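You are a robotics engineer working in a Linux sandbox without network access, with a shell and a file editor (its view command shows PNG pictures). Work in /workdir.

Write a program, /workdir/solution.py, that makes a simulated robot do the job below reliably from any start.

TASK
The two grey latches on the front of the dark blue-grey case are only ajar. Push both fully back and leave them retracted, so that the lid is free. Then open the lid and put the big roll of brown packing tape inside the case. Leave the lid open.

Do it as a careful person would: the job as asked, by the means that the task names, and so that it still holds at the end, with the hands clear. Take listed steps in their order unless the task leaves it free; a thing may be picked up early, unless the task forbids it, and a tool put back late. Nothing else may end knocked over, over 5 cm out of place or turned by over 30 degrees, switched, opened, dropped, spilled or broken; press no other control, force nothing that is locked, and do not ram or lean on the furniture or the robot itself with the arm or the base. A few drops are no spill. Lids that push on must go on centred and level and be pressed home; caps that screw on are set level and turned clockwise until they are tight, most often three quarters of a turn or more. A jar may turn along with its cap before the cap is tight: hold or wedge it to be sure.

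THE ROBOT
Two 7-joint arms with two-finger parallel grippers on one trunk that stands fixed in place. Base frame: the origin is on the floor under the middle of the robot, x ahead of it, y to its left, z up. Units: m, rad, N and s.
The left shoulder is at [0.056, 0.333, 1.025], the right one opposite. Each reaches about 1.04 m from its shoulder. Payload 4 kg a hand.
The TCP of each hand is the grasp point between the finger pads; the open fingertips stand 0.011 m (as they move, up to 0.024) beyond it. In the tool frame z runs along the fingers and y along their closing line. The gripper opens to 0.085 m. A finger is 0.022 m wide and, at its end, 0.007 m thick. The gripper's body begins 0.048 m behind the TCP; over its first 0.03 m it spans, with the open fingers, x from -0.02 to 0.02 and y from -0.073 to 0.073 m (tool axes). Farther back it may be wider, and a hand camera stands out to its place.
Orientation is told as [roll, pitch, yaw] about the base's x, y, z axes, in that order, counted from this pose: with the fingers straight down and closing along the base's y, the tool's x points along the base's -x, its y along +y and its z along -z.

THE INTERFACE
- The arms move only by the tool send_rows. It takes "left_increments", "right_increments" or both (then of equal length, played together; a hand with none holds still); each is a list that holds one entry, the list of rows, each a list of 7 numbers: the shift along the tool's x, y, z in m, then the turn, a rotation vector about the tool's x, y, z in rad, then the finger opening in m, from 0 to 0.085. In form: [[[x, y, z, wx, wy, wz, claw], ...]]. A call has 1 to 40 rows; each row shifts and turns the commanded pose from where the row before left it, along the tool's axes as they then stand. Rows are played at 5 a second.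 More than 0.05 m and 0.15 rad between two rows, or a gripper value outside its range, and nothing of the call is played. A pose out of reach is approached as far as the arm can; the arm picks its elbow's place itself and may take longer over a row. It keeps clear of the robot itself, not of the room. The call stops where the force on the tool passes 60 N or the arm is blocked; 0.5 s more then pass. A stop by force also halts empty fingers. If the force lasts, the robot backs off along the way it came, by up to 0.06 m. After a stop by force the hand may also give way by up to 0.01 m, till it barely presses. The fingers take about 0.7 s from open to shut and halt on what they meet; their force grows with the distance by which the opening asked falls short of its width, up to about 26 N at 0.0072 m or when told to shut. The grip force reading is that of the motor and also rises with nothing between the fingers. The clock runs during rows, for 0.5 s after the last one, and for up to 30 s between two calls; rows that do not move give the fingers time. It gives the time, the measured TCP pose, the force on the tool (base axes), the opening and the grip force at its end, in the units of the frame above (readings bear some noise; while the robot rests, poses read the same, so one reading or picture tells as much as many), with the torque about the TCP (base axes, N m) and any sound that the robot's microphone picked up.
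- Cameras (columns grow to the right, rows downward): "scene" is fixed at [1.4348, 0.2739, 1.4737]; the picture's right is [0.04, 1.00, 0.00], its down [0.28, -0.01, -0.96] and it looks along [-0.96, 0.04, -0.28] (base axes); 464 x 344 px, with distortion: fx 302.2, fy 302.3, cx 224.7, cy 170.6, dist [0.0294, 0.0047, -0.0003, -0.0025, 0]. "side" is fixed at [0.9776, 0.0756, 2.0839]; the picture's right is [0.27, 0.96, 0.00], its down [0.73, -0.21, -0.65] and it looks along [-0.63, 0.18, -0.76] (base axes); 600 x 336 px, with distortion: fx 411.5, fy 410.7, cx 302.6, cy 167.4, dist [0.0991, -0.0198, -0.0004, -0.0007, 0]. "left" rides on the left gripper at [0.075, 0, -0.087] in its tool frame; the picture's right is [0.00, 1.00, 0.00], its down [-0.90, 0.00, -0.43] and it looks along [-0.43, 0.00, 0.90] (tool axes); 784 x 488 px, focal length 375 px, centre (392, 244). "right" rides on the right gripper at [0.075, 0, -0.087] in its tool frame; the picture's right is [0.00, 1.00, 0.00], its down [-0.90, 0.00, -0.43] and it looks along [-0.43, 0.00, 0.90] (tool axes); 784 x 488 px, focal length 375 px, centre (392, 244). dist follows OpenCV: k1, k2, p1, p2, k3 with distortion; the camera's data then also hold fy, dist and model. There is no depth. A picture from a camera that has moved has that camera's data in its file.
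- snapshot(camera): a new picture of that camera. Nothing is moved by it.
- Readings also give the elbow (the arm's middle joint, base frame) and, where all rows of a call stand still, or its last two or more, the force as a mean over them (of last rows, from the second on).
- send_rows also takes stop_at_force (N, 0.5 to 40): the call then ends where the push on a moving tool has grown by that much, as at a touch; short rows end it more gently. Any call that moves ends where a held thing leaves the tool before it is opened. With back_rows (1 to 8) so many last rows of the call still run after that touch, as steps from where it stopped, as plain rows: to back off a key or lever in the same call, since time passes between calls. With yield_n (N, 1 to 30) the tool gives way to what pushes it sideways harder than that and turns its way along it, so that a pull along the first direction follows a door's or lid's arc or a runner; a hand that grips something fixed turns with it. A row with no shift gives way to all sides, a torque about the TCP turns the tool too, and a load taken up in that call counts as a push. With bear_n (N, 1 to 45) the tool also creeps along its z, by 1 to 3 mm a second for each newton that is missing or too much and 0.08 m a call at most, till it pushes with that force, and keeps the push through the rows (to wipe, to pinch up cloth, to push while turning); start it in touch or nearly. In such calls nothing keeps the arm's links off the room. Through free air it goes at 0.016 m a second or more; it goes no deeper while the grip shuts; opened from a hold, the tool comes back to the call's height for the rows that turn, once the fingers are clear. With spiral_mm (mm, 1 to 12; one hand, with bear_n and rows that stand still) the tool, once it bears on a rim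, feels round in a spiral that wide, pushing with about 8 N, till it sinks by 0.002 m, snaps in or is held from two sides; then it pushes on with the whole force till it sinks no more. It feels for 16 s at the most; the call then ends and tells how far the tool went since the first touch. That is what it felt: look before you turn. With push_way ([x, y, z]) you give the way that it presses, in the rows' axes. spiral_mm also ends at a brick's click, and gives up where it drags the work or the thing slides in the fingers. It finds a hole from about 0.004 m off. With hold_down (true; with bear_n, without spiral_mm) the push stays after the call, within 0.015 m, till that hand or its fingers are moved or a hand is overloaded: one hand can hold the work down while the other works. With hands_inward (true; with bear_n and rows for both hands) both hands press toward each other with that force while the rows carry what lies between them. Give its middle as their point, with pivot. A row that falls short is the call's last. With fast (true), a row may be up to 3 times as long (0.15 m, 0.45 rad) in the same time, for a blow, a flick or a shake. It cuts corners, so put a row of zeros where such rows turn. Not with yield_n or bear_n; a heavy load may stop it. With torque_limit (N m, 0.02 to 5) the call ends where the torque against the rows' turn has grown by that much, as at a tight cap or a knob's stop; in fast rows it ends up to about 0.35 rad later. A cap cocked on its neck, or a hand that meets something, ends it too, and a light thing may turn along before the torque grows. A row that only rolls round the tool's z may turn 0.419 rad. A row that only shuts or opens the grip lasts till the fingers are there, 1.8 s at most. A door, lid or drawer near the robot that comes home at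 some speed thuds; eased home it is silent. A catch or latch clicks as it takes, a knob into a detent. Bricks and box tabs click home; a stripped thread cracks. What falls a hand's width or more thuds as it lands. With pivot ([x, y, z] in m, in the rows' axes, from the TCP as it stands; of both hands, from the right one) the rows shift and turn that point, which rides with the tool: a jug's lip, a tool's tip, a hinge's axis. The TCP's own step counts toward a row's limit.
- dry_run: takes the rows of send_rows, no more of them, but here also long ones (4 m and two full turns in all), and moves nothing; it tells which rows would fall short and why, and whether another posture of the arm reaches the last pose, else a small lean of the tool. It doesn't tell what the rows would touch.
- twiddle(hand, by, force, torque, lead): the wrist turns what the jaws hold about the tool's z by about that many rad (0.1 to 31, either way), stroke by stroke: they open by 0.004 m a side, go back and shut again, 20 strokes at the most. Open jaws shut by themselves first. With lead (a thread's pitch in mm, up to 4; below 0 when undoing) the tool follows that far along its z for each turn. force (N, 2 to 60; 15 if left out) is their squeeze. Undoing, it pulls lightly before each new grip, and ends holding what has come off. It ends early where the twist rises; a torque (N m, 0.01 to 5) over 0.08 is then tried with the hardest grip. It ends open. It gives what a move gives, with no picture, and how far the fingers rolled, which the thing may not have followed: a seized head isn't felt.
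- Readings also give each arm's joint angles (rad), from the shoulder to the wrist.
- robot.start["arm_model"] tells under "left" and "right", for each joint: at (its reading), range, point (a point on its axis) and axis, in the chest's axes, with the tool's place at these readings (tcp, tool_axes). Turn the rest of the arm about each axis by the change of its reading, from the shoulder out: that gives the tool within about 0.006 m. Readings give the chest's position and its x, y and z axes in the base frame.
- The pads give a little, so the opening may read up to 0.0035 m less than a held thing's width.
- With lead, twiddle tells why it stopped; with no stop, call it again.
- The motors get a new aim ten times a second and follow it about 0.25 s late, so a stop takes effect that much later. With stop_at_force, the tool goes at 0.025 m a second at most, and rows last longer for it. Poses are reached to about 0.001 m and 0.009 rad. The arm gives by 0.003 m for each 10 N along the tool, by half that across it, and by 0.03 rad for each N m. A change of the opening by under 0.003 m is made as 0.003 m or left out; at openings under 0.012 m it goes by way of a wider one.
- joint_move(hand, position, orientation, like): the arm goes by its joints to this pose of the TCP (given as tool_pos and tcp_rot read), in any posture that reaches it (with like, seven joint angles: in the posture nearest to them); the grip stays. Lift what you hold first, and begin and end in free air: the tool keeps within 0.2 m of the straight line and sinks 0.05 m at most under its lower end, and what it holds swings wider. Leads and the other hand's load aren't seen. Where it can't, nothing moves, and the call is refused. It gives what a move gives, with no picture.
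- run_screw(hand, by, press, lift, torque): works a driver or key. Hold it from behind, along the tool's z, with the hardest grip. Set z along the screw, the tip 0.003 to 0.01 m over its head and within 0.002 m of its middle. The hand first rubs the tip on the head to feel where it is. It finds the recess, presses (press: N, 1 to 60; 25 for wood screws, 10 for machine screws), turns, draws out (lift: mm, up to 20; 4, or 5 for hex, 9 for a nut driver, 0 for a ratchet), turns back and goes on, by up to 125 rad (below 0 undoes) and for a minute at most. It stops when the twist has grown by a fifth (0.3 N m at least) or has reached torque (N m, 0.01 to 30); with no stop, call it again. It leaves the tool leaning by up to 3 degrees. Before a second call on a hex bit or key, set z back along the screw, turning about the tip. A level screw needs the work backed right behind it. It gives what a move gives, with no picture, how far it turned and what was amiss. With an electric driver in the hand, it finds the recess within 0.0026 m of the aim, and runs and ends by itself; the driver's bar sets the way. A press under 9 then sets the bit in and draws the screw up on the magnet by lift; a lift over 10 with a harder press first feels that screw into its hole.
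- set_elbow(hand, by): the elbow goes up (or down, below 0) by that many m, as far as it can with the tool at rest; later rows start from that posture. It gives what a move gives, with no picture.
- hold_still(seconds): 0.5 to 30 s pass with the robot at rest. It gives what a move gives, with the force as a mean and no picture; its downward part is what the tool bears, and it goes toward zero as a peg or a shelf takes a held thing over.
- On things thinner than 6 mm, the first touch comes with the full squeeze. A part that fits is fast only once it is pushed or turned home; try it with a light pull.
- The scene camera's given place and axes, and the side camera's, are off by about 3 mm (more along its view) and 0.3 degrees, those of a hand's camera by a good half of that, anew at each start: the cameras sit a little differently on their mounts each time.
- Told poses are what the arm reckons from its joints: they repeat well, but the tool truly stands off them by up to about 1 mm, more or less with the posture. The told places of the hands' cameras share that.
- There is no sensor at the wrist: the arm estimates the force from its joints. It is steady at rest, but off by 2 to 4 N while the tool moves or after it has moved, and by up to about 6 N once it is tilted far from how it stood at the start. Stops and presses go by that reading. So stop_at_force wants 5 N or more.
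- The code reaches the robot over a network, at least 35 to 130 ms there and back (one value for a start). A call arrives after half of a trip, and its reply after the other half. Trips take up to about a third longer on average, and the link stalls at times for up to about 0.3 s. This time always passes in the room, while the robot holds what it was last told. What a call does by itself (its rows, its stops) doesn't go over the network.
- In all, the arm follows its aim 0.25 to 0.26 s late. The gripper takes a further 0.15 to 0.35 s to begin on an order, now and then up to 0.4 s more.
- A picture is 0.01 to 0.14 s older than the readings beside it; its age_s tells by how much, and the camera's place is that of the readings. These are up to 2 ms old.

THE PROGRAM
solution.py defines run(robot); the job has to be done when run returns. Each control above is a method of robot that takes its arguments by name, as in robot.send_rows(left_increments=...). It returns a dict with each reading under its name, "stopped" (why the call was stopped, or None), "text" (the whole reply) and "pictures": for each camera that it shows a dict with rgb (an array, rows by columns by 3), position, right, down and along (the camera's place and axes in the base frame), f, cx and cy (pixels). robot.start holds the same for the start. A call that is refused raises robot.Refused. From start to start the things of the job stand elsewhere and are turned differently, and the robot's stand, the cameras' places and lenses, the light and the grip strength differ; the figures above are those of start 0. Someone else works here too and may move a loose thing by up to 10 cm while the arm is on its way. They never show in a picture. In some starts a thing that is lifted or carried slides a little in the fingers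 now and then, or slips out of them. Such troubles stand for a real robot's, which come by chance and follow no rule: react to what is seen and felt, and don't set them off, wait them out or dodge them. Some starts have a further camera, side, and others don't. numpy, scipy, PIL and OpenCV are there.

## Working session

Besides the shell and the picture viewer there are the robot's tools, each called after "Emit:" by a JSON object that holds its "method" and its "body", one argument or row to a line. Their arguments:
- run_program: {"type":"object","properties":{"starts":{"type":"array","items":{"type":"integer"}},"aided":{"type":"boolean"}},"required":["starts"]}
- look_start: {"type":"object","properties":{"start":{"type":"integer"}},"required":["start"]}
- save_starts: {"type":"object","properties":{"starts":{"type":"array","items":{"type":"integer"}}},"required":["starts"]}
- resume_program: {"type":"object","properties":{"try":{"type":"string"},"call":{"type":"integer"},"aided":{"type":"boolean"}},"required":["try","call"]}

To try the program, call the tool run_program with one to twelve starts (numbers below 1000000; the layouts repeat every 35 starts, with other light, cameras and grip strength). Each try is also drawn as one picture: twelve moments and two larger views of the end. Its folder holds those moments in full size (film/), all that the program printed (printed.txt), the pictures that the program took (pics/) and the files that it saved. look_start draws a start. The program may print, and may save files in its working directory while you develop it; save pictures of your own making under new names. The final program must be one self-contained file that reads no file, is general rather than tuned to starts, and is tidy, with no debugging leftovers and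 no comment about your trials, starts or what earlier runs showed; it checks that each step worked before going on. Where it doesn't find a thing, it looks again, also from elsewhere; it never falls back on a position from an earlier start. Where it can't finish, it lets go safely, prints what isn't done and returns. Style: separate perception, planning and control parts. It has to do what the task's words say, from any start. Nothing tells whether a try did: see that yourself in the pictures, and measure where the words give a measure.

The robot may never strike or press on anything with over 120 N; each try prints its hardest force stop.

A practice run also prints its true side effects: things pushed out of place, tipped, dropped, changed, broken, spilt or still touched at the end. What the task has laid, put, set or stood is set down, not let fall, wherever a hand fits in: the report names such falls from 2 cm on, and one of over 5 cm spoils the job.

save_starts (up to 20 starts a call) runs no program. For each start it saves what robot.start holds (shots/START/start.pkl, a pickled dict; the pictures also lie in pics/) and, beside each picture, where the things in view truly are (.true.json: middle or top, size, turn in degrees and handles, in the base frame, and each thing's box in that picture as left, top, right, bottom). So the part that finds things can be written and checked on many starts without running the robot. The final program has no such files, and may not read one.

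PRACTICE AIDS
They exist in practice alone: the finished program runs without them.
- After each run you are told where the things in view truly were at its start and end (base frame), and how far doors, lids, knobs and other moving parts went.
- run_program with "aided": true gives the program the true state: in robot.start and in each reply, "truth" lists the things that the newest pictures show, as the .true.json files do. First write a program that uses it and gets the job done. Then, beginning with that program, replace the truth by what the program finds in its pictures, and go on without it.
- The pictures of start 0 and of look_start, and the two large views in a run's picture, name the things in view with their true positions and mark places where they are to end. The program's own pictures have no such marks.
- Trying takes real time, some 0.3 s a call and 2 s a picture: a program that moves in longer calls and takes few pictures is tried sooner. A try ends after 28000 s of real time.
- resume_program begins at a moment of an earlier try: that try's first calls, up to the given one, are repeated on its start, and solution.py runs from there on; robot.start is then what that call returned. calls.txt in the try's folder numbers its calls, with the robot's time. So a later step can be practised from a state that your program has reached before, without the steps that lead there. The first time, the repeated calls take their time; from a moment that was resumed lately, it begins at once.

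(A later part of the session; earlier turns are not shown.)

View /workdir/v/a.png

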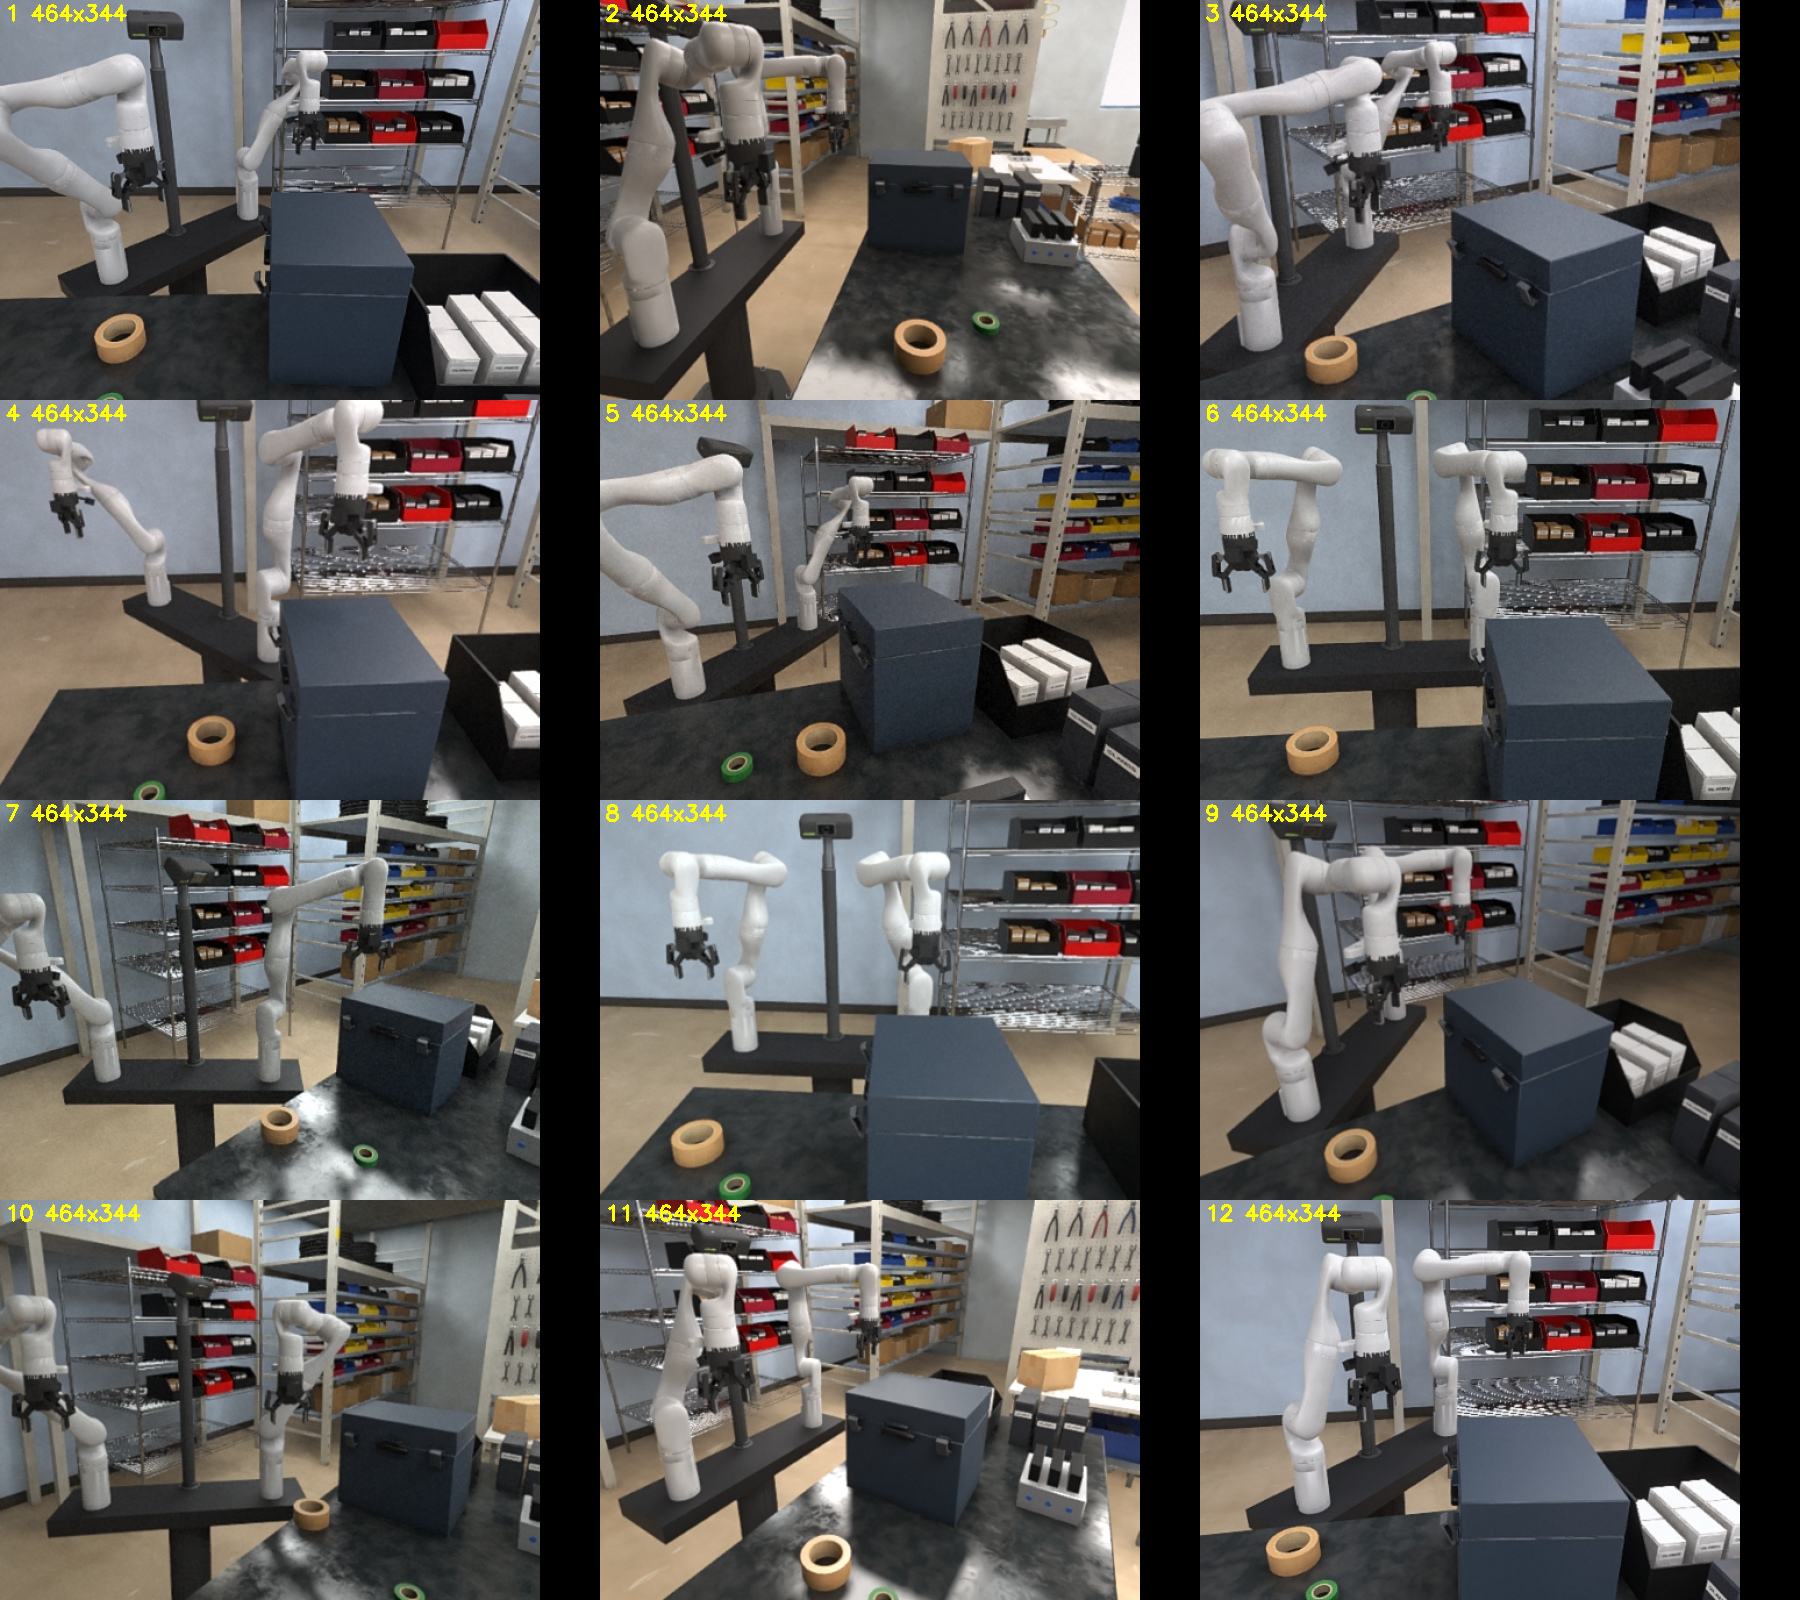

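View /workdir/v/b.png

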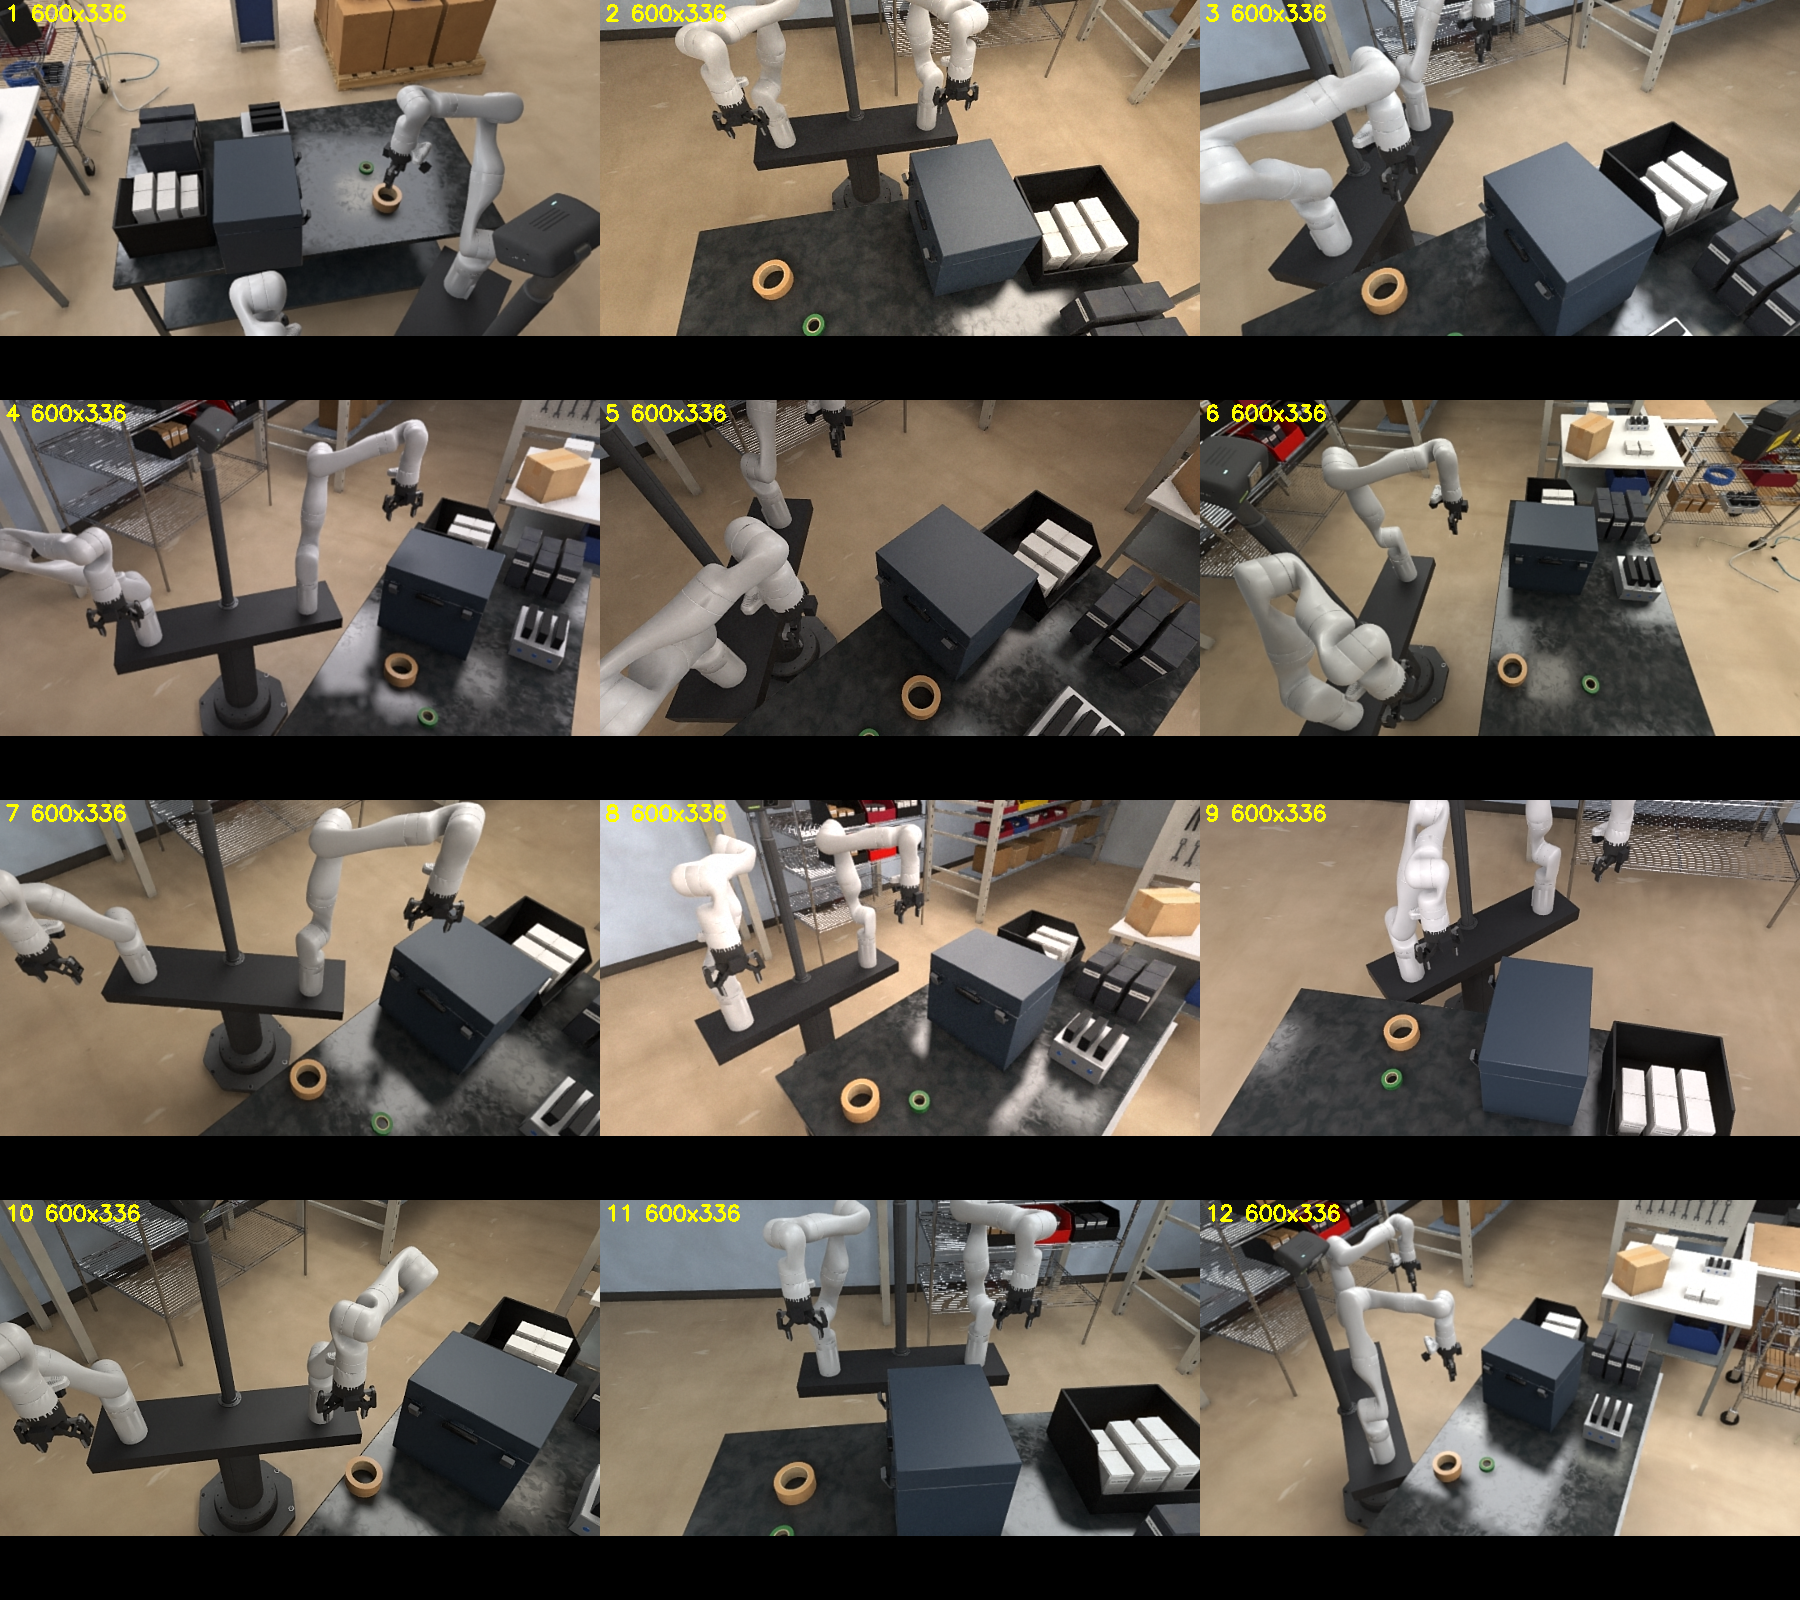

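```bash
cd /workdir; cat > probe_lib.py <<'E'
import numpy as np, pickle
from scipy.spatial.transform import Rotation as Rot
R0=np.diag([-1.,1,-1])
def rpy2R(r): return Rot.from_euler('xyz',r).as_matrix()@R0
def R2rpy(R): return Rot.from_matrix(R@R0).as_euler('xyz')
def unit(v): v=np.asarray(v,float); return v/np.linalg.norm(v)
def frame(z,x):
    z=unit(z);x=np.asarray(x,float);x=unit(x-z*(x@z));return np.column_stack([x,np.cross(z,x),z])
class B:
    def __init__(s,robot):
        s.r=robot;s.last=robot.start;s.w={'left':.085,'right':.085};s.n=0
    def pose(s,h): return np.array(s.last[h+'_tool_pos']),rpy2R(s.last[h+'_tcp_rot'])
    def rows(s,h,way,step=.045,ang=.14,w=None):
        p,R=s.pose(h);rows=[]
        if w is not None: s.w[h]=w
        for q,Q in way:
            rv=Rot.from_matrix(R.T@Q).as_rotvec()
            n=int(max(1,np.ceil(np.linalg.norm(q-p)/step),np.ceil(np.linalg.norm(rv)/ang)))
            d=(q-p)/n;dR=Rot.from_rotvec(rv/n).as_matrix()
            for i in range(n):
                rows.append([float(a) for a in (*(R.T@d),*(rv/n),s.w[h])]);R=R@dR
            p=np.array(q,float)
        return rows
    def go(s,h,way,step=.045,ang=.14,w=None,**kw):
        rows=s.rows(h,way,step,ang,w)
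        for i in range(0,len(rows),40):
            s.last=s.r.send_rows(**{h+'_increments':[rows[i:i+40]]},**kw)
            if s.last['stopped']: break
        p,R=s.pose(h)
        print(h,'t',s.last['t'],'err',(p-way[-1][0]).round(4),np.round(Rot.from_matrix(R.T@way[-1][1]).magnitude(),3),'F',s.last[h+'_ft_force'],'w',s.last[h+'_width'],'stop',s.last['stopped'],list(s.last.get('pictures',{})))
        return s.last
    def snap(s,c):
        r=s.r.snapshot(camera=c);s.n+=1
        pickle.dump(r,open(f'snap{s.n}.pkl','wb'))
        return r
def truth(r): return {t['name']:t for t in r['truth']}
E
cat > p1.py <<'E'
def run(robot):
    b=B(robot);print(robot.start['truth']);print(dir(robot))
    T=truth(robot.start)
    c=np.array(T['transit case lid']['centre']);c[2]=0
    h='right'
    R=frame([0,1,-1.0],[0,0,1])
    r=b.go(h,[(c+[-0.15,-0.40,1.2],R)]);print(r['text'])
    r=b.go(h,[(c+[0,-0.30,1.18],R)])
    r=b.snap(h);print(r['text']); print(r.keys())
    R=frame([0,1,0.0],[0,0,1])
    b.go(h,[(c+[0,-0.28,1.03],R)]);b.snap(h)
    b.go(h,[(c+[0,-0.20,1.03],R)]);b.snap(h)
    b.go(h,[(c+[-0.13,-0.21,1.03],R)]);b.snap(h)
    R=frame([1,0.5,0.0],[0,0,1])
    b.go(h,[(c+[-0.2,-0.26,1.03],R),(c+[-0.2,-0.19,1.03],R)]);b.snap(h)
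    print(robot.dry_run(right_increments=[[[0,0,0.9,0,0,0,0.05]]])['text'])
E
cat probe_lib.py p1.py > solution.py
```

```text
(no output)
```

Emit:
{"method": "run_program", "body": {
  "starts": [13],
  "aided": true
}}

```text
start 13: the program ran to its end; ended at 6 s after 12 calls; force stops 0; side effects: none; picture: runs/003_start13/film.png
truly, at the start (base frame, m): left transit case latch middle [0.595, 0.226, 1.035], turned to 25.0 degrees (shut 0.0, open 80.0); right transit case latch middle [0.855, 0.226, 1.035], turned to 25.0 degrees (shut 0.0, open 80.0); transit case lid middle [0.725, 0.378, 1.102], turned to -0.0 degrees (shut 0.0, open 105.0); packing tape roll middle [0.556, 0.03, 0.824], turned 80.0 degrees; transit case middle [0.725, 0.371, 0.925], turned 0.0 degrees
truly, at the end (base frame, m): left transit case latch middle [0.595, 0.226, 1.035], turned to 25.0 degrees (shut 0.0, open 80.0); right transit case latch middle [0.855, 0.226, 1.035], turned to 25.0 degrees (shut 0.0, open 80.0); transit case lid middle [0.725, 0.378, 1.102], turned to -0.0 degrees (shut 0.0, open 105.0); packing tape roll middle [0.556, 0.03, 0.824], turned 80.0 degrees; transit case middle [0.725, 0.371, 0.925], turned 0.0 degrees
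truly, parts that move: left transit case latch turns from 0 (shut) to 80 (open) degrees: 25 at the start, 25 to 25 on the way, 25 at the end; right transit case latch turns from 0 (shut) to 80 (open) degrees: 25 at the start, 25 to 25 on the way, 25 at the end; transit case lid turns from 0 (shut) to 105 (open) degrees: -0 at the start, -0 to -0 on the way, -0 at the end
0, 80.0]}, {'name': 'transit case lid', 'centre': [0.725, 0.378, 1.102], 'handles': [[0.725, 0.236, 1.06]], 'moves': 'turns', 'axis': [-1.0, 0.0, 0.0], 'pivot': [0.725, 0.514, 1.05], 'now': -0.0, 'shut_open': [0.0, 105.0]}, {'name': 'packing tape roll', 'centre': [0.556, 0.03, 0.824], 'size': [0.114, 0.114, 0.048], 'yaw': 80.0, 'tilt': 0, 'foot_top_z': [0.8, 0.848]}, {'name': 'transit case', 'centre': [0.725, 0.371, 0.925], 'size': [0.35, 0.285, 0.25], 'yaw': 0.0, 'tilt': 0, 'foot_top_z': [0.8, 1.05]}]
['Refused', '__class__', '__delattr__', '__dict__', '__dir__', '__doc__', '__eq__', '__firstlineno__', '__format__', '__ge__', '__getattr__', '__getattribute__', '__getstate__', '__gt__', '__hash__', '__init__', '__init_subclass__', '__le__', '__lt__', '__module__', '__ne__', '__new__', '__reduce__', '__reduce_ex__', '__repr__', '__setattr__', '__sizeof__', '__static_attributes__', '__str__', '__subclasshook__', '__weakref__', '_answer', '_n', 'start']
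right t 1.4 err [-0.142  -0.2216 -0.0509] 1.213 F [1.8, -1.5, 1.8] w 0.0851 stop None []
t: 1.4
left_tool_pos: [0.374, 0.3353, 1.1294]
left_tcp_rot: [0.0, -0.001, 0.0]
left_ft_force: [-0.2, 0.2, 0.2]
left_moment: [0.03, 0.0, -0.13]
left_width: 0.0851
left_grasp_force: 0.1
left_joint angles: [-1.909, -0.375, -1.339, 1.569, -0.367, 1.656, -2.587]
left_elbow: [0.103, 0.1761, 1.414]
right_tool_pos: [0.433, -0.2436, 1.1491]
right_tcp_rot: [0.138, 0.213, -0.423]
right_ft_force: [1.8, -1.5, 1.8]
right_moment: [0.18, 0.19, 0.11]
right_width: 0.0851
right_grasp_force: 0.1
right_joint angles: [-2.328, -0.581, -1.588, 1.253, -0.724, 2.053, -3.058]
right_elbow: [0.214, -0.1499, 1.3732]
right hand out of reach, approached as far as the arm can: row 4 (row 4: joint 6, 7 at its end (1 is at the shoulder); short by 0.005 m and 0.017 rad)
right joints allow a turn about the tool's z of: [0.0, -6.283]
chest position: [-0.0001, -0.0, 1.0248]
chest axes: [[1.0, 0.0, 0.0], [0.0, 1.0, 0.0], [0.0, 0.0, 1.0]]
right t 2.2 err [-0.2915 -0.3207 -0.0307] 1.215 F [0.5, -0.4, 1.1] w 0.0851 stop None []
taken
dict_keys(['stopped', 'text', 'taken', 'truth', 'pictures'])
right t 3.1 err [-0.2905 -0.3395  0.1174] 1.638 F [-1.0, -0.2, 1.8] w 0.0851 stop None []
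right t 4.0 err [-0.2893 -0.418   0.1153] 1.629 F [0.1, -1.3, 1.7] w 0.0851 stop None []
right t 4.9 err [-0.1597 -0.4066  0.1144] 1.63 F [1.9, -0.4, 3.1] w 0.0851 stop None []
right t 5.8 err [-0.0892 -0.4242  0.112 ] 2.322 F [1.9, -3.9, 3.7] w 0.0851 stop None []
every row is in reach
```

```bash
cd /workdir; ls -R runs | head -60; cat runs/003_start13/calls.txt; python3 - <<'E'
import pickle,numpy as np
for s in range(40):
    d=pickle.load(open(f'shots/{s}/start.pkl','rb'))
    print(s,d['left_joint angles'],d['right_joint angles'],d['chest position'])
E
```

```text
runs:
003_start13

runs/003_start13:
calls.txt
film
film.png
pics
printed.txt
snap1.pkl
snap2.pkl
snap3.pkl
snap4.pkl
snap5.pkl
solution.py

runs/003_start13/film:
00_0s.png
01_0s.png
02_0s.png
03_5s.png
04_5s.png
05_5s.png
06_5s.png
07_5s.png
08_5s.png
09_6s.png
10_6s.png
11_6s.png

runs/003_start13/pics:
000_left.json
000_left.png
000_right.json
000_right.png
000_scene.json
000_scene.png
000_side.json
000_side.png
003_right.json
003_right.png
005_right.json
005_right.png
007_right.json
007_right.png
009_right.json
009_right.png
012_right.json
012_right.png
1 1.4 s send_rows
2 2.2 s send_rows
3 2.3 s snapshot
4 3.1 s send_rows
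5 3.2 s snapshot
6 4.0 s send_rows
7 4.1 s snapshot
8 4.9 s send_rows
9 5.0 s snapshot
10 5.8 s send_rows
11 5.9 s snapshot
12 6.0 s dry_run
0 [-0.944, 0.105, 0.351, 1.164, -0.038, 1.881, -1.859] [2.04, -0.731, 1.047, 1.618, 0.654, 1.874, 2.236] [0.0002, 0.0, 1.025]
1 [1.904, -0.578, 1.162, 1.62, 0.538, 1.749, 2.433] [2.04, -0.735, 1.047, 1.616, 0.653, 1.874, 2.238] [-0.0001, 0.0002, 1.0248]
2 [-1.861, -0.255, -1.456, 1.567, -0.255, 1.604, -2.742] [-1.915, -0.384, -1.332, 1.567, -0.375, 1.66, -2.574] [0.0001, -0.0001, 1.025]
3 [1.943, -0.625, 1.133, 1.618, 0.571, 1.782, 2.379] [2.007, -0.698, 1.075, 1.62, 0.628, 1.841, 2.283] [-0.0, 0.0002, 1.025]
4 [-1.216, 0.099, 0.059, 1.164, -0.005, 1.878, -1.868] [2.044, -0.735, 1.049, 1.62, 0.654, 1.876, 2.238] [-0.0001, -0.0, 1.0249]
5 [1.902, -0.581, 1.162, 1.621, 0.536, 1.747, 2.435] [2.04, -0.733, 1.047, 1.62, 0.651, 1.874, 2.238] [0.0, -0.0, 1.0246]
6 [-1.861, -0.257, -1.456, 1.567, -0.255, 1.604, -2.742] [-1.915, -0.384, -1.332, 1.569, -0.375, 1.662, -2.574] [-0.0, 0.0, 1.0247]
7 [-0.944, 0.105, 0.351, 1.162, -0.038, 1.881, -1.859] [2.04, -0.733, 1.047, 1.618, 0.653, 1.873, 2.238] [0.0, 0.0001, 1.0248]
8 [-1.911, -0.374, -1.339, 1.569, -0.367, 1.656, -2.587] [-1.916, -0.384, -1.333, 1.567, -0.377, 1.662, -2.573] [0.0, -0.0, 1.0248]
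9 [-1.883, -0.319, -1.393, 1.567, -0.314, 1.63, -2.66] [1.393, 0.365, 1.936, 1.62, -0.34, 1.649, -2.602] [0.0001, 0.0001, 1.0247]
10 [1.885, -0.56, 1.176, 1.62, 0.52, 1.731, 2.461] [2.039, -0.733, 1.047, 1.618, 0.653, 1.873, 2.238] [0.0, 0.0, 1.0248]
11 [-1.861, -0.255, -1.454, 1.567, -0.257, 1.604, -2.74] [-1.916, -0.384, -1.332, 1.569, -0.375, 1.662, -2.576] [-0.0001, 0.0001, 1.0248]
12 [-1.883, -0.319, -1.393, 1.567, -0.314, 1.628, -2.66] [1.391, 0.365, 1.937, 1.623, -0.34, 1.651, -2.601] [0.0002, -0.0, 1.0248]
13 [-1.909, -0.375, -1.339, 1.567, -0.367, 1.656, -2.588] [-1.915, -0.384, -1.332, 1.567, -0.375, 1.66, -2.576] [-0.0001, -0.0, 1.0248]
14 [-1.899, -0.354, -1.358, 1.569, -0.347, 1.644, -2.615] [1.82, -0.483, 1.223, 1.62, 0.457, 1.684, 2.56] [-0.0, -0.0001, 1.025]
15 [-1.861, -0.257, -1.456, 1.567, -0.255, 1.604, -2.742] [-1.916, -0.384, -1.332, 1.567, -0.375, 1.662, -2.576] [0.0001, -0.0001, 1.0249]
16 [-1.883, -0.318, -1.391, 1.569, -0.314, 1.63, -2.66] [1.391, 0.365, 1.936, 1.623, -0.34, 1.651, -2.601] [-0.0002, -0.0001, 1.0248]
17 [-1.883, -0.318, -1.391, 1.567, -0.314, 1.63, -2.66] [1.391, 0.365, 1.937, 1.621, -0.34, 1.651, -2.601] [-0.0002, 0.0002, 1.0249]
18 [-1.861, -0.257, -1.456, 1.567, -0.255, 1.604, -2.74] [-1.915, -0.384, -1.332, 1.569, -0.375, 1.662, -2.576] [0.0001, 0.0, 1.0248]
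19 [-1.883, -0.319, -1.393, 1.567, -0.314, 1.63, -2.66] [1.391, 0.365, 1.937, 1.621, -0.34, 1.651, -2.601] [0.0001, 0.0, 1.025]
20 [-1.885, -0.319, -1.391, 1.567, -0.314, 1.628, -2.66] [1.389, 0.367, 1.937, 1.621, -0.34, 1.653, -2.599] [-0.0002, -0.0, 1.0248]
21 [1.941, -0.621, 1.133, 1.618, 0.571, 1.78, 2.379] [-0.719, 0.065, 0.571, 1.534, -0.037, 1.553, -1.857] [-0.0001, 0.0001, 1.0249]
22 [-1.883, -0.318, -1.393, 1.567, -0.314, 1.628, -2.66] [1.391, 0.365, 1.937, 1.623, -0.34, 1.651, -2.601] [0.0002, 0.0001, 1.0248]
23 [-1.71, 0.087, -0.492, 1.511, 0.042, 1.553, -1.922] [2.039, -0.733, 1.047, 1.618, 0.653, 1.874, 2.238] [-0.0001, 0.0001, 1.0247]
24 [1.902, -0.581, 1.162, 1.618, 0.536, 1.747, 2.431] [2.04, -0.733, 1.047, 1.618, 0.654, 1.873, 2.238] [-0.0001, 0.0, 1.0249]
25 [1.943, -0.623, 1.131, 1.62, 0.571, 1.782, 2.379] [2.007, -0.698, 1.077, 1.618, 0.628, 1.843, 2.281] [-0.0001, 0.0, 1.0248]
26 [-1.857, -0.253, -1.456, 1.566, -0.251, 1.602, -2.738] [-1.916, -0.384, -1.332, 1.569, -0.374, 1.66, -2.576] [-0.0, -0.0, 1.0245]
27 [-1.862, -0.257, -1.456, 1.567, -0.253, 1.604, -2.742] [-1.913, -0.384, -1.332, 1.569, -0.374, 1.662, -2.578] [0.0, -0.0, 1.0248]
28 [1.943, -0.625, 1.131, 1.62, 0.571, 1.78, 2.379] [-0.719, 0.066, 0.567, 1.532, -0.035, 1.553, -1.855] [-0.0, -0.0, 1.0247]
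29 [-1.909, -0.375, -1.339, 1.569, -0.367, 1.656, -2.588] [-1.915, -0.384, -1.332, 1.569, -0.375, 1.66, -2.576] [0.0002, 0.0001, 1.0248]
30 [-1.909, -0.375, -1.34, 1.567, -0.367, 1.656, -2.587] [-1.915, -0.384, -1.332, 1.569, -0.375, 1.662, -2.576] [0.0001, 0.0001, 1.0248]
31 [1.887, -0.56, 1.176, 1.62, 0.522, 1.731, 2.463] [2.039, -0.733, 1.047, 1.618, 0.653, 1.874, 2.238] [0.0001, 0.0001, 1.0248]
32 [-1.861, -0.255, -1.454, 1.567, -0.253, 1.606, -2.742] [-1.915, -0.384, -1.332, 1.569, -0.375, 1.662, -2.574] [0.0001, 0.0, 1.0245]
33 [-1.861, -0.255, -1.456, 1.567, -0.253, 1.604, -2.742] [-1.913, -0.384, -1.332, 1.567, -0.374, 1.662, -2.576] [-0.0, -0.0, 1.0249]
34 [1.941, -0.623, 1.131, 1.62, 0.572, 1.78, 2.379] [-0.719, 0.066, 0.567, 1.532, -0.035, 1.553, -1.855] [-0.0, 0.0, 1.0248]
35 [-1.218, 0.099, 0.058, 1.164, -0.007, 1.88, -1.868] [2.04, -0.735, 1.045, 1.618, 0.653, 1.873, 2.236] [-0.0, 0.0002, 1.0248]
36 [1.906, -0.583, 1.161, 1.62, 0.536, 1.747, 2.433] [2.04, -0.733, 1.047, 1.618, 0.653, 1.874, 2.238] [-0.0001, -0.0002, 1.0248]
37 [-1.861, -0.255, -1.456, 1.566, -0.253, 1.606, -2.74] [-1.915, -0.384, -1.332, 1.569, -0.375, 1.662, -2.576] [0.0001, -0.0001, 1.0247]
38 [-1.883, -0.319, -1.393, 1.569, -0.314, 1.63, -2.66] [1.391, 0.365, 1.936, 1.621, -0.34, 1.651, -2.601] [-0.0, 0.0001, 1.0246]
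39 [1.887, -0.56, 1.176, 1.62, 0.52, 1.733, 2.461] [2.04, -0.733, 1.051, 1.618, 0.651, 1.874, 2.236] [-0.0001, -0.0001, 1.0248]
```

View /workdir/runs/003_start13/film.png

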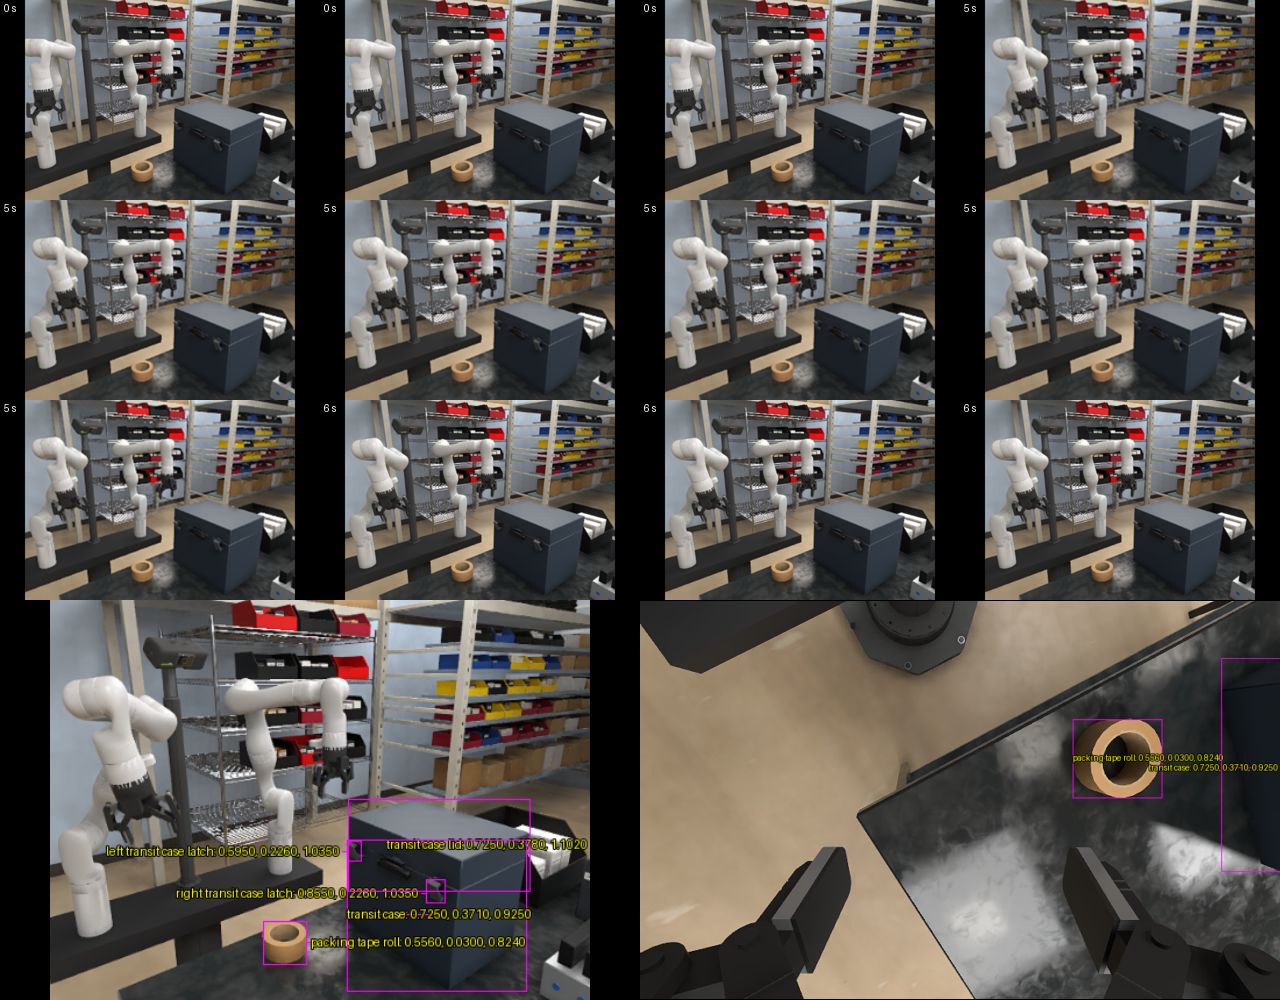

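```bash
cd /workdir; cat >> probe_lib.py <<'E'
def skew(a): return np.array([[0,-a[2],a[1]],[a[2],0,-a[0]],[-a[1],a[0],0]])
class Kin:
    def __init__(s,start,h):
        m=start['arm_model'][h];c=np.array(start['chest position'])
        s.at=np.array(m['at']);s.lo,s.hi=np.array(m['range']).T
        s.pt=np.array(m['point'])+c;s.ax=np.array([unit(a) for a in m['axis']]);s.tcp=np.array(m['tcp'])+c
        s.Rt=np.array(m['tool_axes']).T;u,_,v=np.linalg.svd(s.Rt);s.Rt=u@v
        s.K=[skew(a) for a in s.ax];s.K2=[k@k for k in s.K]
    def fk(s,q):
        R=np.eye(3);t=np.zeros(3);P=[];A=[]
        for i in range(7):
            P.append(R@s.pt[i]+t);A.append(R@s.ax[i])
            d=q[i]-s.at[i];Ri=np.eye(3)+np.sin(d)*s.K[i]+(1-np.cos(d))*s.K2[i]
            t=t+R@(s.pt[i]-Ri@s.pt[i]);R=R@Ri
        return R@s.tcp+t,R@s.Rt,np.array(P),np.array(A)
    def ik(s,p,R,q,n=80,m=.15):
        q=np.array(q,float)
        for _ in range(n):
            x,X,P,A=s.fk(q)
            e=np.r_[p-x,.3*Rot.from_matrix(R@X.T).as_rotvec()]
            if np.linalg.norm(e)<5e-4: return q
            J=np.vstack([np.cross(A,x-P).T,.3*A.T])
            dq=J.T@np.linalg.solve(J@J.T+1e-3*np.eye(6),e)
            q=np.clip(q+dq*min(1,.4/np.abs(dq).max()),s.lo+m,s.hi-m)
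    def best(s,p,R,n=40):
        rng=np.random.default_rng(0);out=[]
        for _ in range(n):
            q=s.ik(p,R,rng.uniform(s.lo,s.hi)*.8)
            if q is not None:
                P=s.fk(q)[2];out.append((min(np.minimum(q-s.lo,s.hi-q).min(),.6)+P[3][2],q))
        out.sort(key=lambda a:-a[0]);return out[0][1] if out else None
def jm(b,h,p,R,like=None):
    k=Kin(b.r.start,h)
    q=k.best(p,R) if like is None else like
    print('like',None if q is None else q.round(2))
    try:
        b.last=b.r.joint_move(hand=h,position=[float(a) for a in p],orientation=[float(a) for a in R2rpy(R)],like=[float(a) for a in q])
        print('jm t',b.last['t'],b.last[h+'_joint angles'],b.last[h+'_tool_pos'],b.last['stopped'],b.last['text'].split('\n')[17:-2])
    except b.r.Refused as e: print('refused',e)
E
cat > p1.py <<'E'
def run(robot):
    b=B(robot)
    T=truth(robot.start)
    c=np.array(T['transit case lid']['centre']);c[2]=0
    h='right'
    R=frame([0,1,-1.0],[0,0,1])
    jm(b,h,c+[0,-0.33,1.2],R)
    r=b.go(h,[(c+[0,-0.25,1.13],R)])
    r=b.snap(h)
    R=frame([0,1,0.0],[0,0,1])
    b.go(h,[(c+[0,-0.28,1.03],R)]);b.snap(h)
    b.go(h,[(c+[0,-0.21,1.03],R)]);b.snap(h)
    b.go(h,[(c+[0,-0.21,0.96],R)]);b.snap(h)
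    b.go(h,[(c+[-0.13,-0.21,1.03],R)]);b.snap(h)
    R=frame([1,0.5,0.0],[0,0,1])
    b.go(h,[(c+[-0.2,-0.26,1.03],R),(c+[-0.2,-0.20,1.03],R)]);b.snap(h)
    R=frame([1,0.0,0.0],[0,-1,0])
    b.go(h,[(c+[-0.23,-0.24,1.05],R),(c+[-0.23,-0.12,1.05],R)]);b.snap(h)
E
cat probe_lib.py p1.py > solution.py
```

```text
(no output)
```

Emit:
{"method": "run_program", "body": {
  "starts": [13],
  "aided": true
}}

```text
start 13: the program crashed; ended at 0 s after 0 calls; force stops 0; side effects: none; picture: runs/004_start13/film.png
truly, at the start (base frame, m): left transit case latch middle [0.595, 0.226, 1.035], turned to 25.0 degrees (shut 0.0, open 80.0); right transit case latch middle [0.855, 0.226, 1.035], turned to 25.0 degrees (shut 0.0, open 80.0); transit case lid middle [0.725, 0.378, 1.102], turned to -0.0 degrees (shut 0.0, open 105.0); packing tape roll middle [0.556, 0.03, 0.824], turned 80.0 degrees; transit case middle [0.725, 0.371, 0.925], turned 0.0 degrees
truly, at the end (base frame, m): left transit case latch middle [0.595, 0.226, 1.035], turned to 25.0 degrees (shut 0.0, open 80.0); right transit case latch middle [0.855, 0.226, 1.035], turned to 25.0 degrees (shut 0.0, open 80.0); transit case lid middle [0.725, 0.378, 1.102], turned to -0.0 degrees (shut 0.0, open 105.0); packing tape roll middle [0.556, 0.03, 0.824], turned 80.0 degrees; transit case middle [0.725, 0.371, 0.925], turned 0.0 degrees
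truly, parts that move: left transit case latch turns from 0 (shut) to 80 (open) degrees: 25 at the start, 25 to 25 on the way, 25 at the end; right transit case latch turns from 0 (shut) to 80 (open) degrees: 25 at the start, 25 to 25 on the way, 25 at the end; transit case lid turns from 0 (shut) to 105 (open) degrees: -0 at the start, -0 to -0 on the way, -0 at the end
like None
Traceback (most recent call last):
  File "solution.py", line 82, in run
    jm(b,h,c+[0,-0.33,1.2],R)
    ~~^^^^^^^^^^^^^^^^^^^^^^^
  File "solution.py", line 73, in jm
    b.last=b.r.joint_move(hand=h,position=[float(a) for a in p],orientation=[float(a) for a in R2rpy(R)],like=[float(a) for a in q])
                                                                                                                                 ^
TypeError: 'NoneType' object is not iterable
```

```bash
cd /workdir; cat > p1.py <<'E'
def run(robot):
    b=B(robot)
    T=truth(robot.start)
    c=np.array(T['transit case lid']['centre']);c[2]=0
    h='right'
    R=frame([0,1,-0.6],[0,0,1])
    jm(b,h,c+[0,-0.30,1.15],R)
    r=b.go(h,[(c+[0,-0.22,1.10],R)])
    r=b.snap(h)
    R=frame([0,1,0.0],[0,0,1])
    b.go(h,[(c+[0,-0.28,1.03],R)]);b.snap(h)
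    b.go(h,[(c+[0,-0.205,1.03],R)]);b.snap(h)
    b.go(h,[(c+[0,-0.205,0.96],R)]);b.snap(h)
    b.go(h,[(c+[-0.13,-0.205,1.03],R)]);b.snap(h)
    R=frame([1,0.8,0.0],[0,0,1])
    b.go(h,[(c+[-0.2,-0.26,1.03],R),(c+[-0.2,-0.20,1.03],R)]);b.snap(h)
    b.go(h,[(c+[-0.1,-0.23,1.0],R)]);b.snap(h)
    R=frame([1,0.0,0.0],[0,1,0])
    b.go(h,[(c+[-0.23,-0.3,1.05],R)])
    jm(b,h,c+[-0.23,-0.25,1.05],R);b.snap(h)
    b.go(h,[(c+[-0.21,-0.22,1.05],R)]);b.snap(h)
E
cat probe_lib.py p1.py > solution.py
```

```text
(no output)
```

Emit:
{"method": "run_program", "body": {
  "starts": [29],
  "aided": true
}}

```text
start 29: the program ran to its end; ended at 37 s after 20 calls; force stops 0; side effects: none; picture: runs/005_start29/film.png
truly, at the start (base frame, m): left transit case latch middle [0.495, 0.232, 1.035], turned to 25.0 degrees (shut 0.0, open 80.0); right transit case latch middle [0.755, 0.232, 1.035], turned to 25.0 degrees (shut 0.0, open 80.0); transit case lid middle [0.625, 0.384, 1.102], turned to -0.0 degrees (shut 0.0, open 105.0); packing tape roll middle [0.573, -0.159, 0.824], turned 151.0 degrees; transit case middle [0.625, 0.377, 0.925], turned 0.0 degrees
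truly, at the end (base frame, m): left transit case latch middle [0.495, 0.232, 1.035], turned to 25.0 degrees (shut 0.0, open 80.0); right transit case latch middle [0.755, 0.232, 1.035], turned to 25.0 degrees (shut 0.0, open 80.0); transit case lid middle [0.625, 0.384, 1.102], turned to -0.0 degrees (shut 0.0, open 105.0); packing tape roll middle [0.573, -0.159, 0.824], turned 151.0 degrees; transit case middle [0.625, 0.377, 0.925], turned 0.0 degrees
truly, parts that move: left transit case latch turns from 0 (shut) to 80 (open) degrees: 25 at the start, 25 to 25 on the way, 25 at the end; right transit case latch turns from 0 (shut) to 80 (open) degrees: 25 at the start, 25 to 25 on the way, 25 at the end; transit case lid turns from 0 (shut) to 105 (open) degrees: -0 at the start, -0 to -0 on the way, -0 at the end
like [ 0.33  0.7   0.17  0.99  1.99 -1.35 -1.57]
jm t 10.8 [0.312, 0.705, 0.131, 0.983, 2.016, -1.34, -1.576] [0.6252, 0.0839, 1.1497] None []
right t 12.0 err [0.0002 0.     0.0007] 0.003 F [-0.7, -2.1, 1.5] w 0.0851 stop None []
right t 13.6 err [-0.0005  0.0005 -0.0001] 0.006 F [-2.0, -2.5, 3.8] w 0.0851 stop None []
right t 14.7 err [ 0.0006 -0.001  -0.0008] 0.005 F [-3.8, -2.0, 1.2] w 0.0851 stop None []
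right t 15.7 err [-0.0007  0.0004  0.0014] 0.004 F [-2.5, -2.1, 1.3] w 0.0851 stop None []
right t 17.1 err [ 0.0001  0.0008 -0.0008] 0.009 F [-3.7, 0.9, 2.7] w 0.0851 stop None []
right t 20.0 err [ 0.0004 -0.0007  0.    ] 0.004 F [-3.5, 0.1, 5.6] w 0.0851 stop None []
right t 21.2 err [0.0002 0.0001 0.0005] 0.008 F [-3.4, 1.5, 5.4] w 0.0851 stop None []
right t 24.5 err [-0.0009  0.0011  0.0006] 0.005 F [-0.8, 1.4, 6.6] w 0.0851 stop None []
like [ 1.56  0.8   0.07  1.8   1.6   1.5  -1.02]
jm t 36.6 [1.548, 0.798, 0.052, 1.796, 1.6, 1.508, -1.025] [0.3951, 0.1339, 1.0501] None []
right t 37.4 err [ 0.0002  0.0001 -0.0002] 0.006 F [-2.0, 1.0, 7.6] w 0.0851 stop None []
```

```bash
cd /workdir; cat > tile.py <<'E'
import sys,cv2,numpy as np
out=sys.argv[1];cols=int(sys.argv[2]);k=float(sys.argv[3]);ims=[]
for f in sys.argv[4:]:
    im=cv2.imread(f);im=cv2.resize(im,None,fx=k,fy=k,interpolation=cv2.INTER_AREA if k<1 else cv2.INTER_CUBIC)
    import os
    g=float(os.environ.get('G',1));im=(255*(im/255.)**g).astype(np.uint8)
    cv2.putText(im,f.split('/')[-1],(5,15),0,0.5,(0,255,255),1);ims.append(im)
H=max(i.shape[0] for i in ims);W=max(i.shape[1] for i in ims)
ims=[cv2.copyMakeBorder(i,0,H-i.shape[0],0,W-i.shape[1],0) for i in ims]
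while len(ims)%cols: ims.append(np.zeros_like(ims[0]))
cv2.imwrite(out,np.vstack([np.hstack(ims[i:i+cols]) for i in range(0,len(ims),cols)]))
E
G=0.7 python3 tile.py v/a.png 2 1 $(ls runs/005_start29/pics/*right.png | tail -n +2 | head -8); ls runs/005_start29/pics/*right.png
```

```text
runs/005_start29/pics/000_right.png
runs/005_start29/pics/004_right.png
runs/005_start29/pics/006_right.png
runs/005_start29/pics/008_right.png
runs/005_start29/pics/010_right.png
runs/005_start29/pics/013_right.png
runs/005_start29/pics/015_right.png
runs/005_start29/pics/017_right.png
runs/005_start29/pics/022_right.png
runs/005_start29/pics/024_right.png
```

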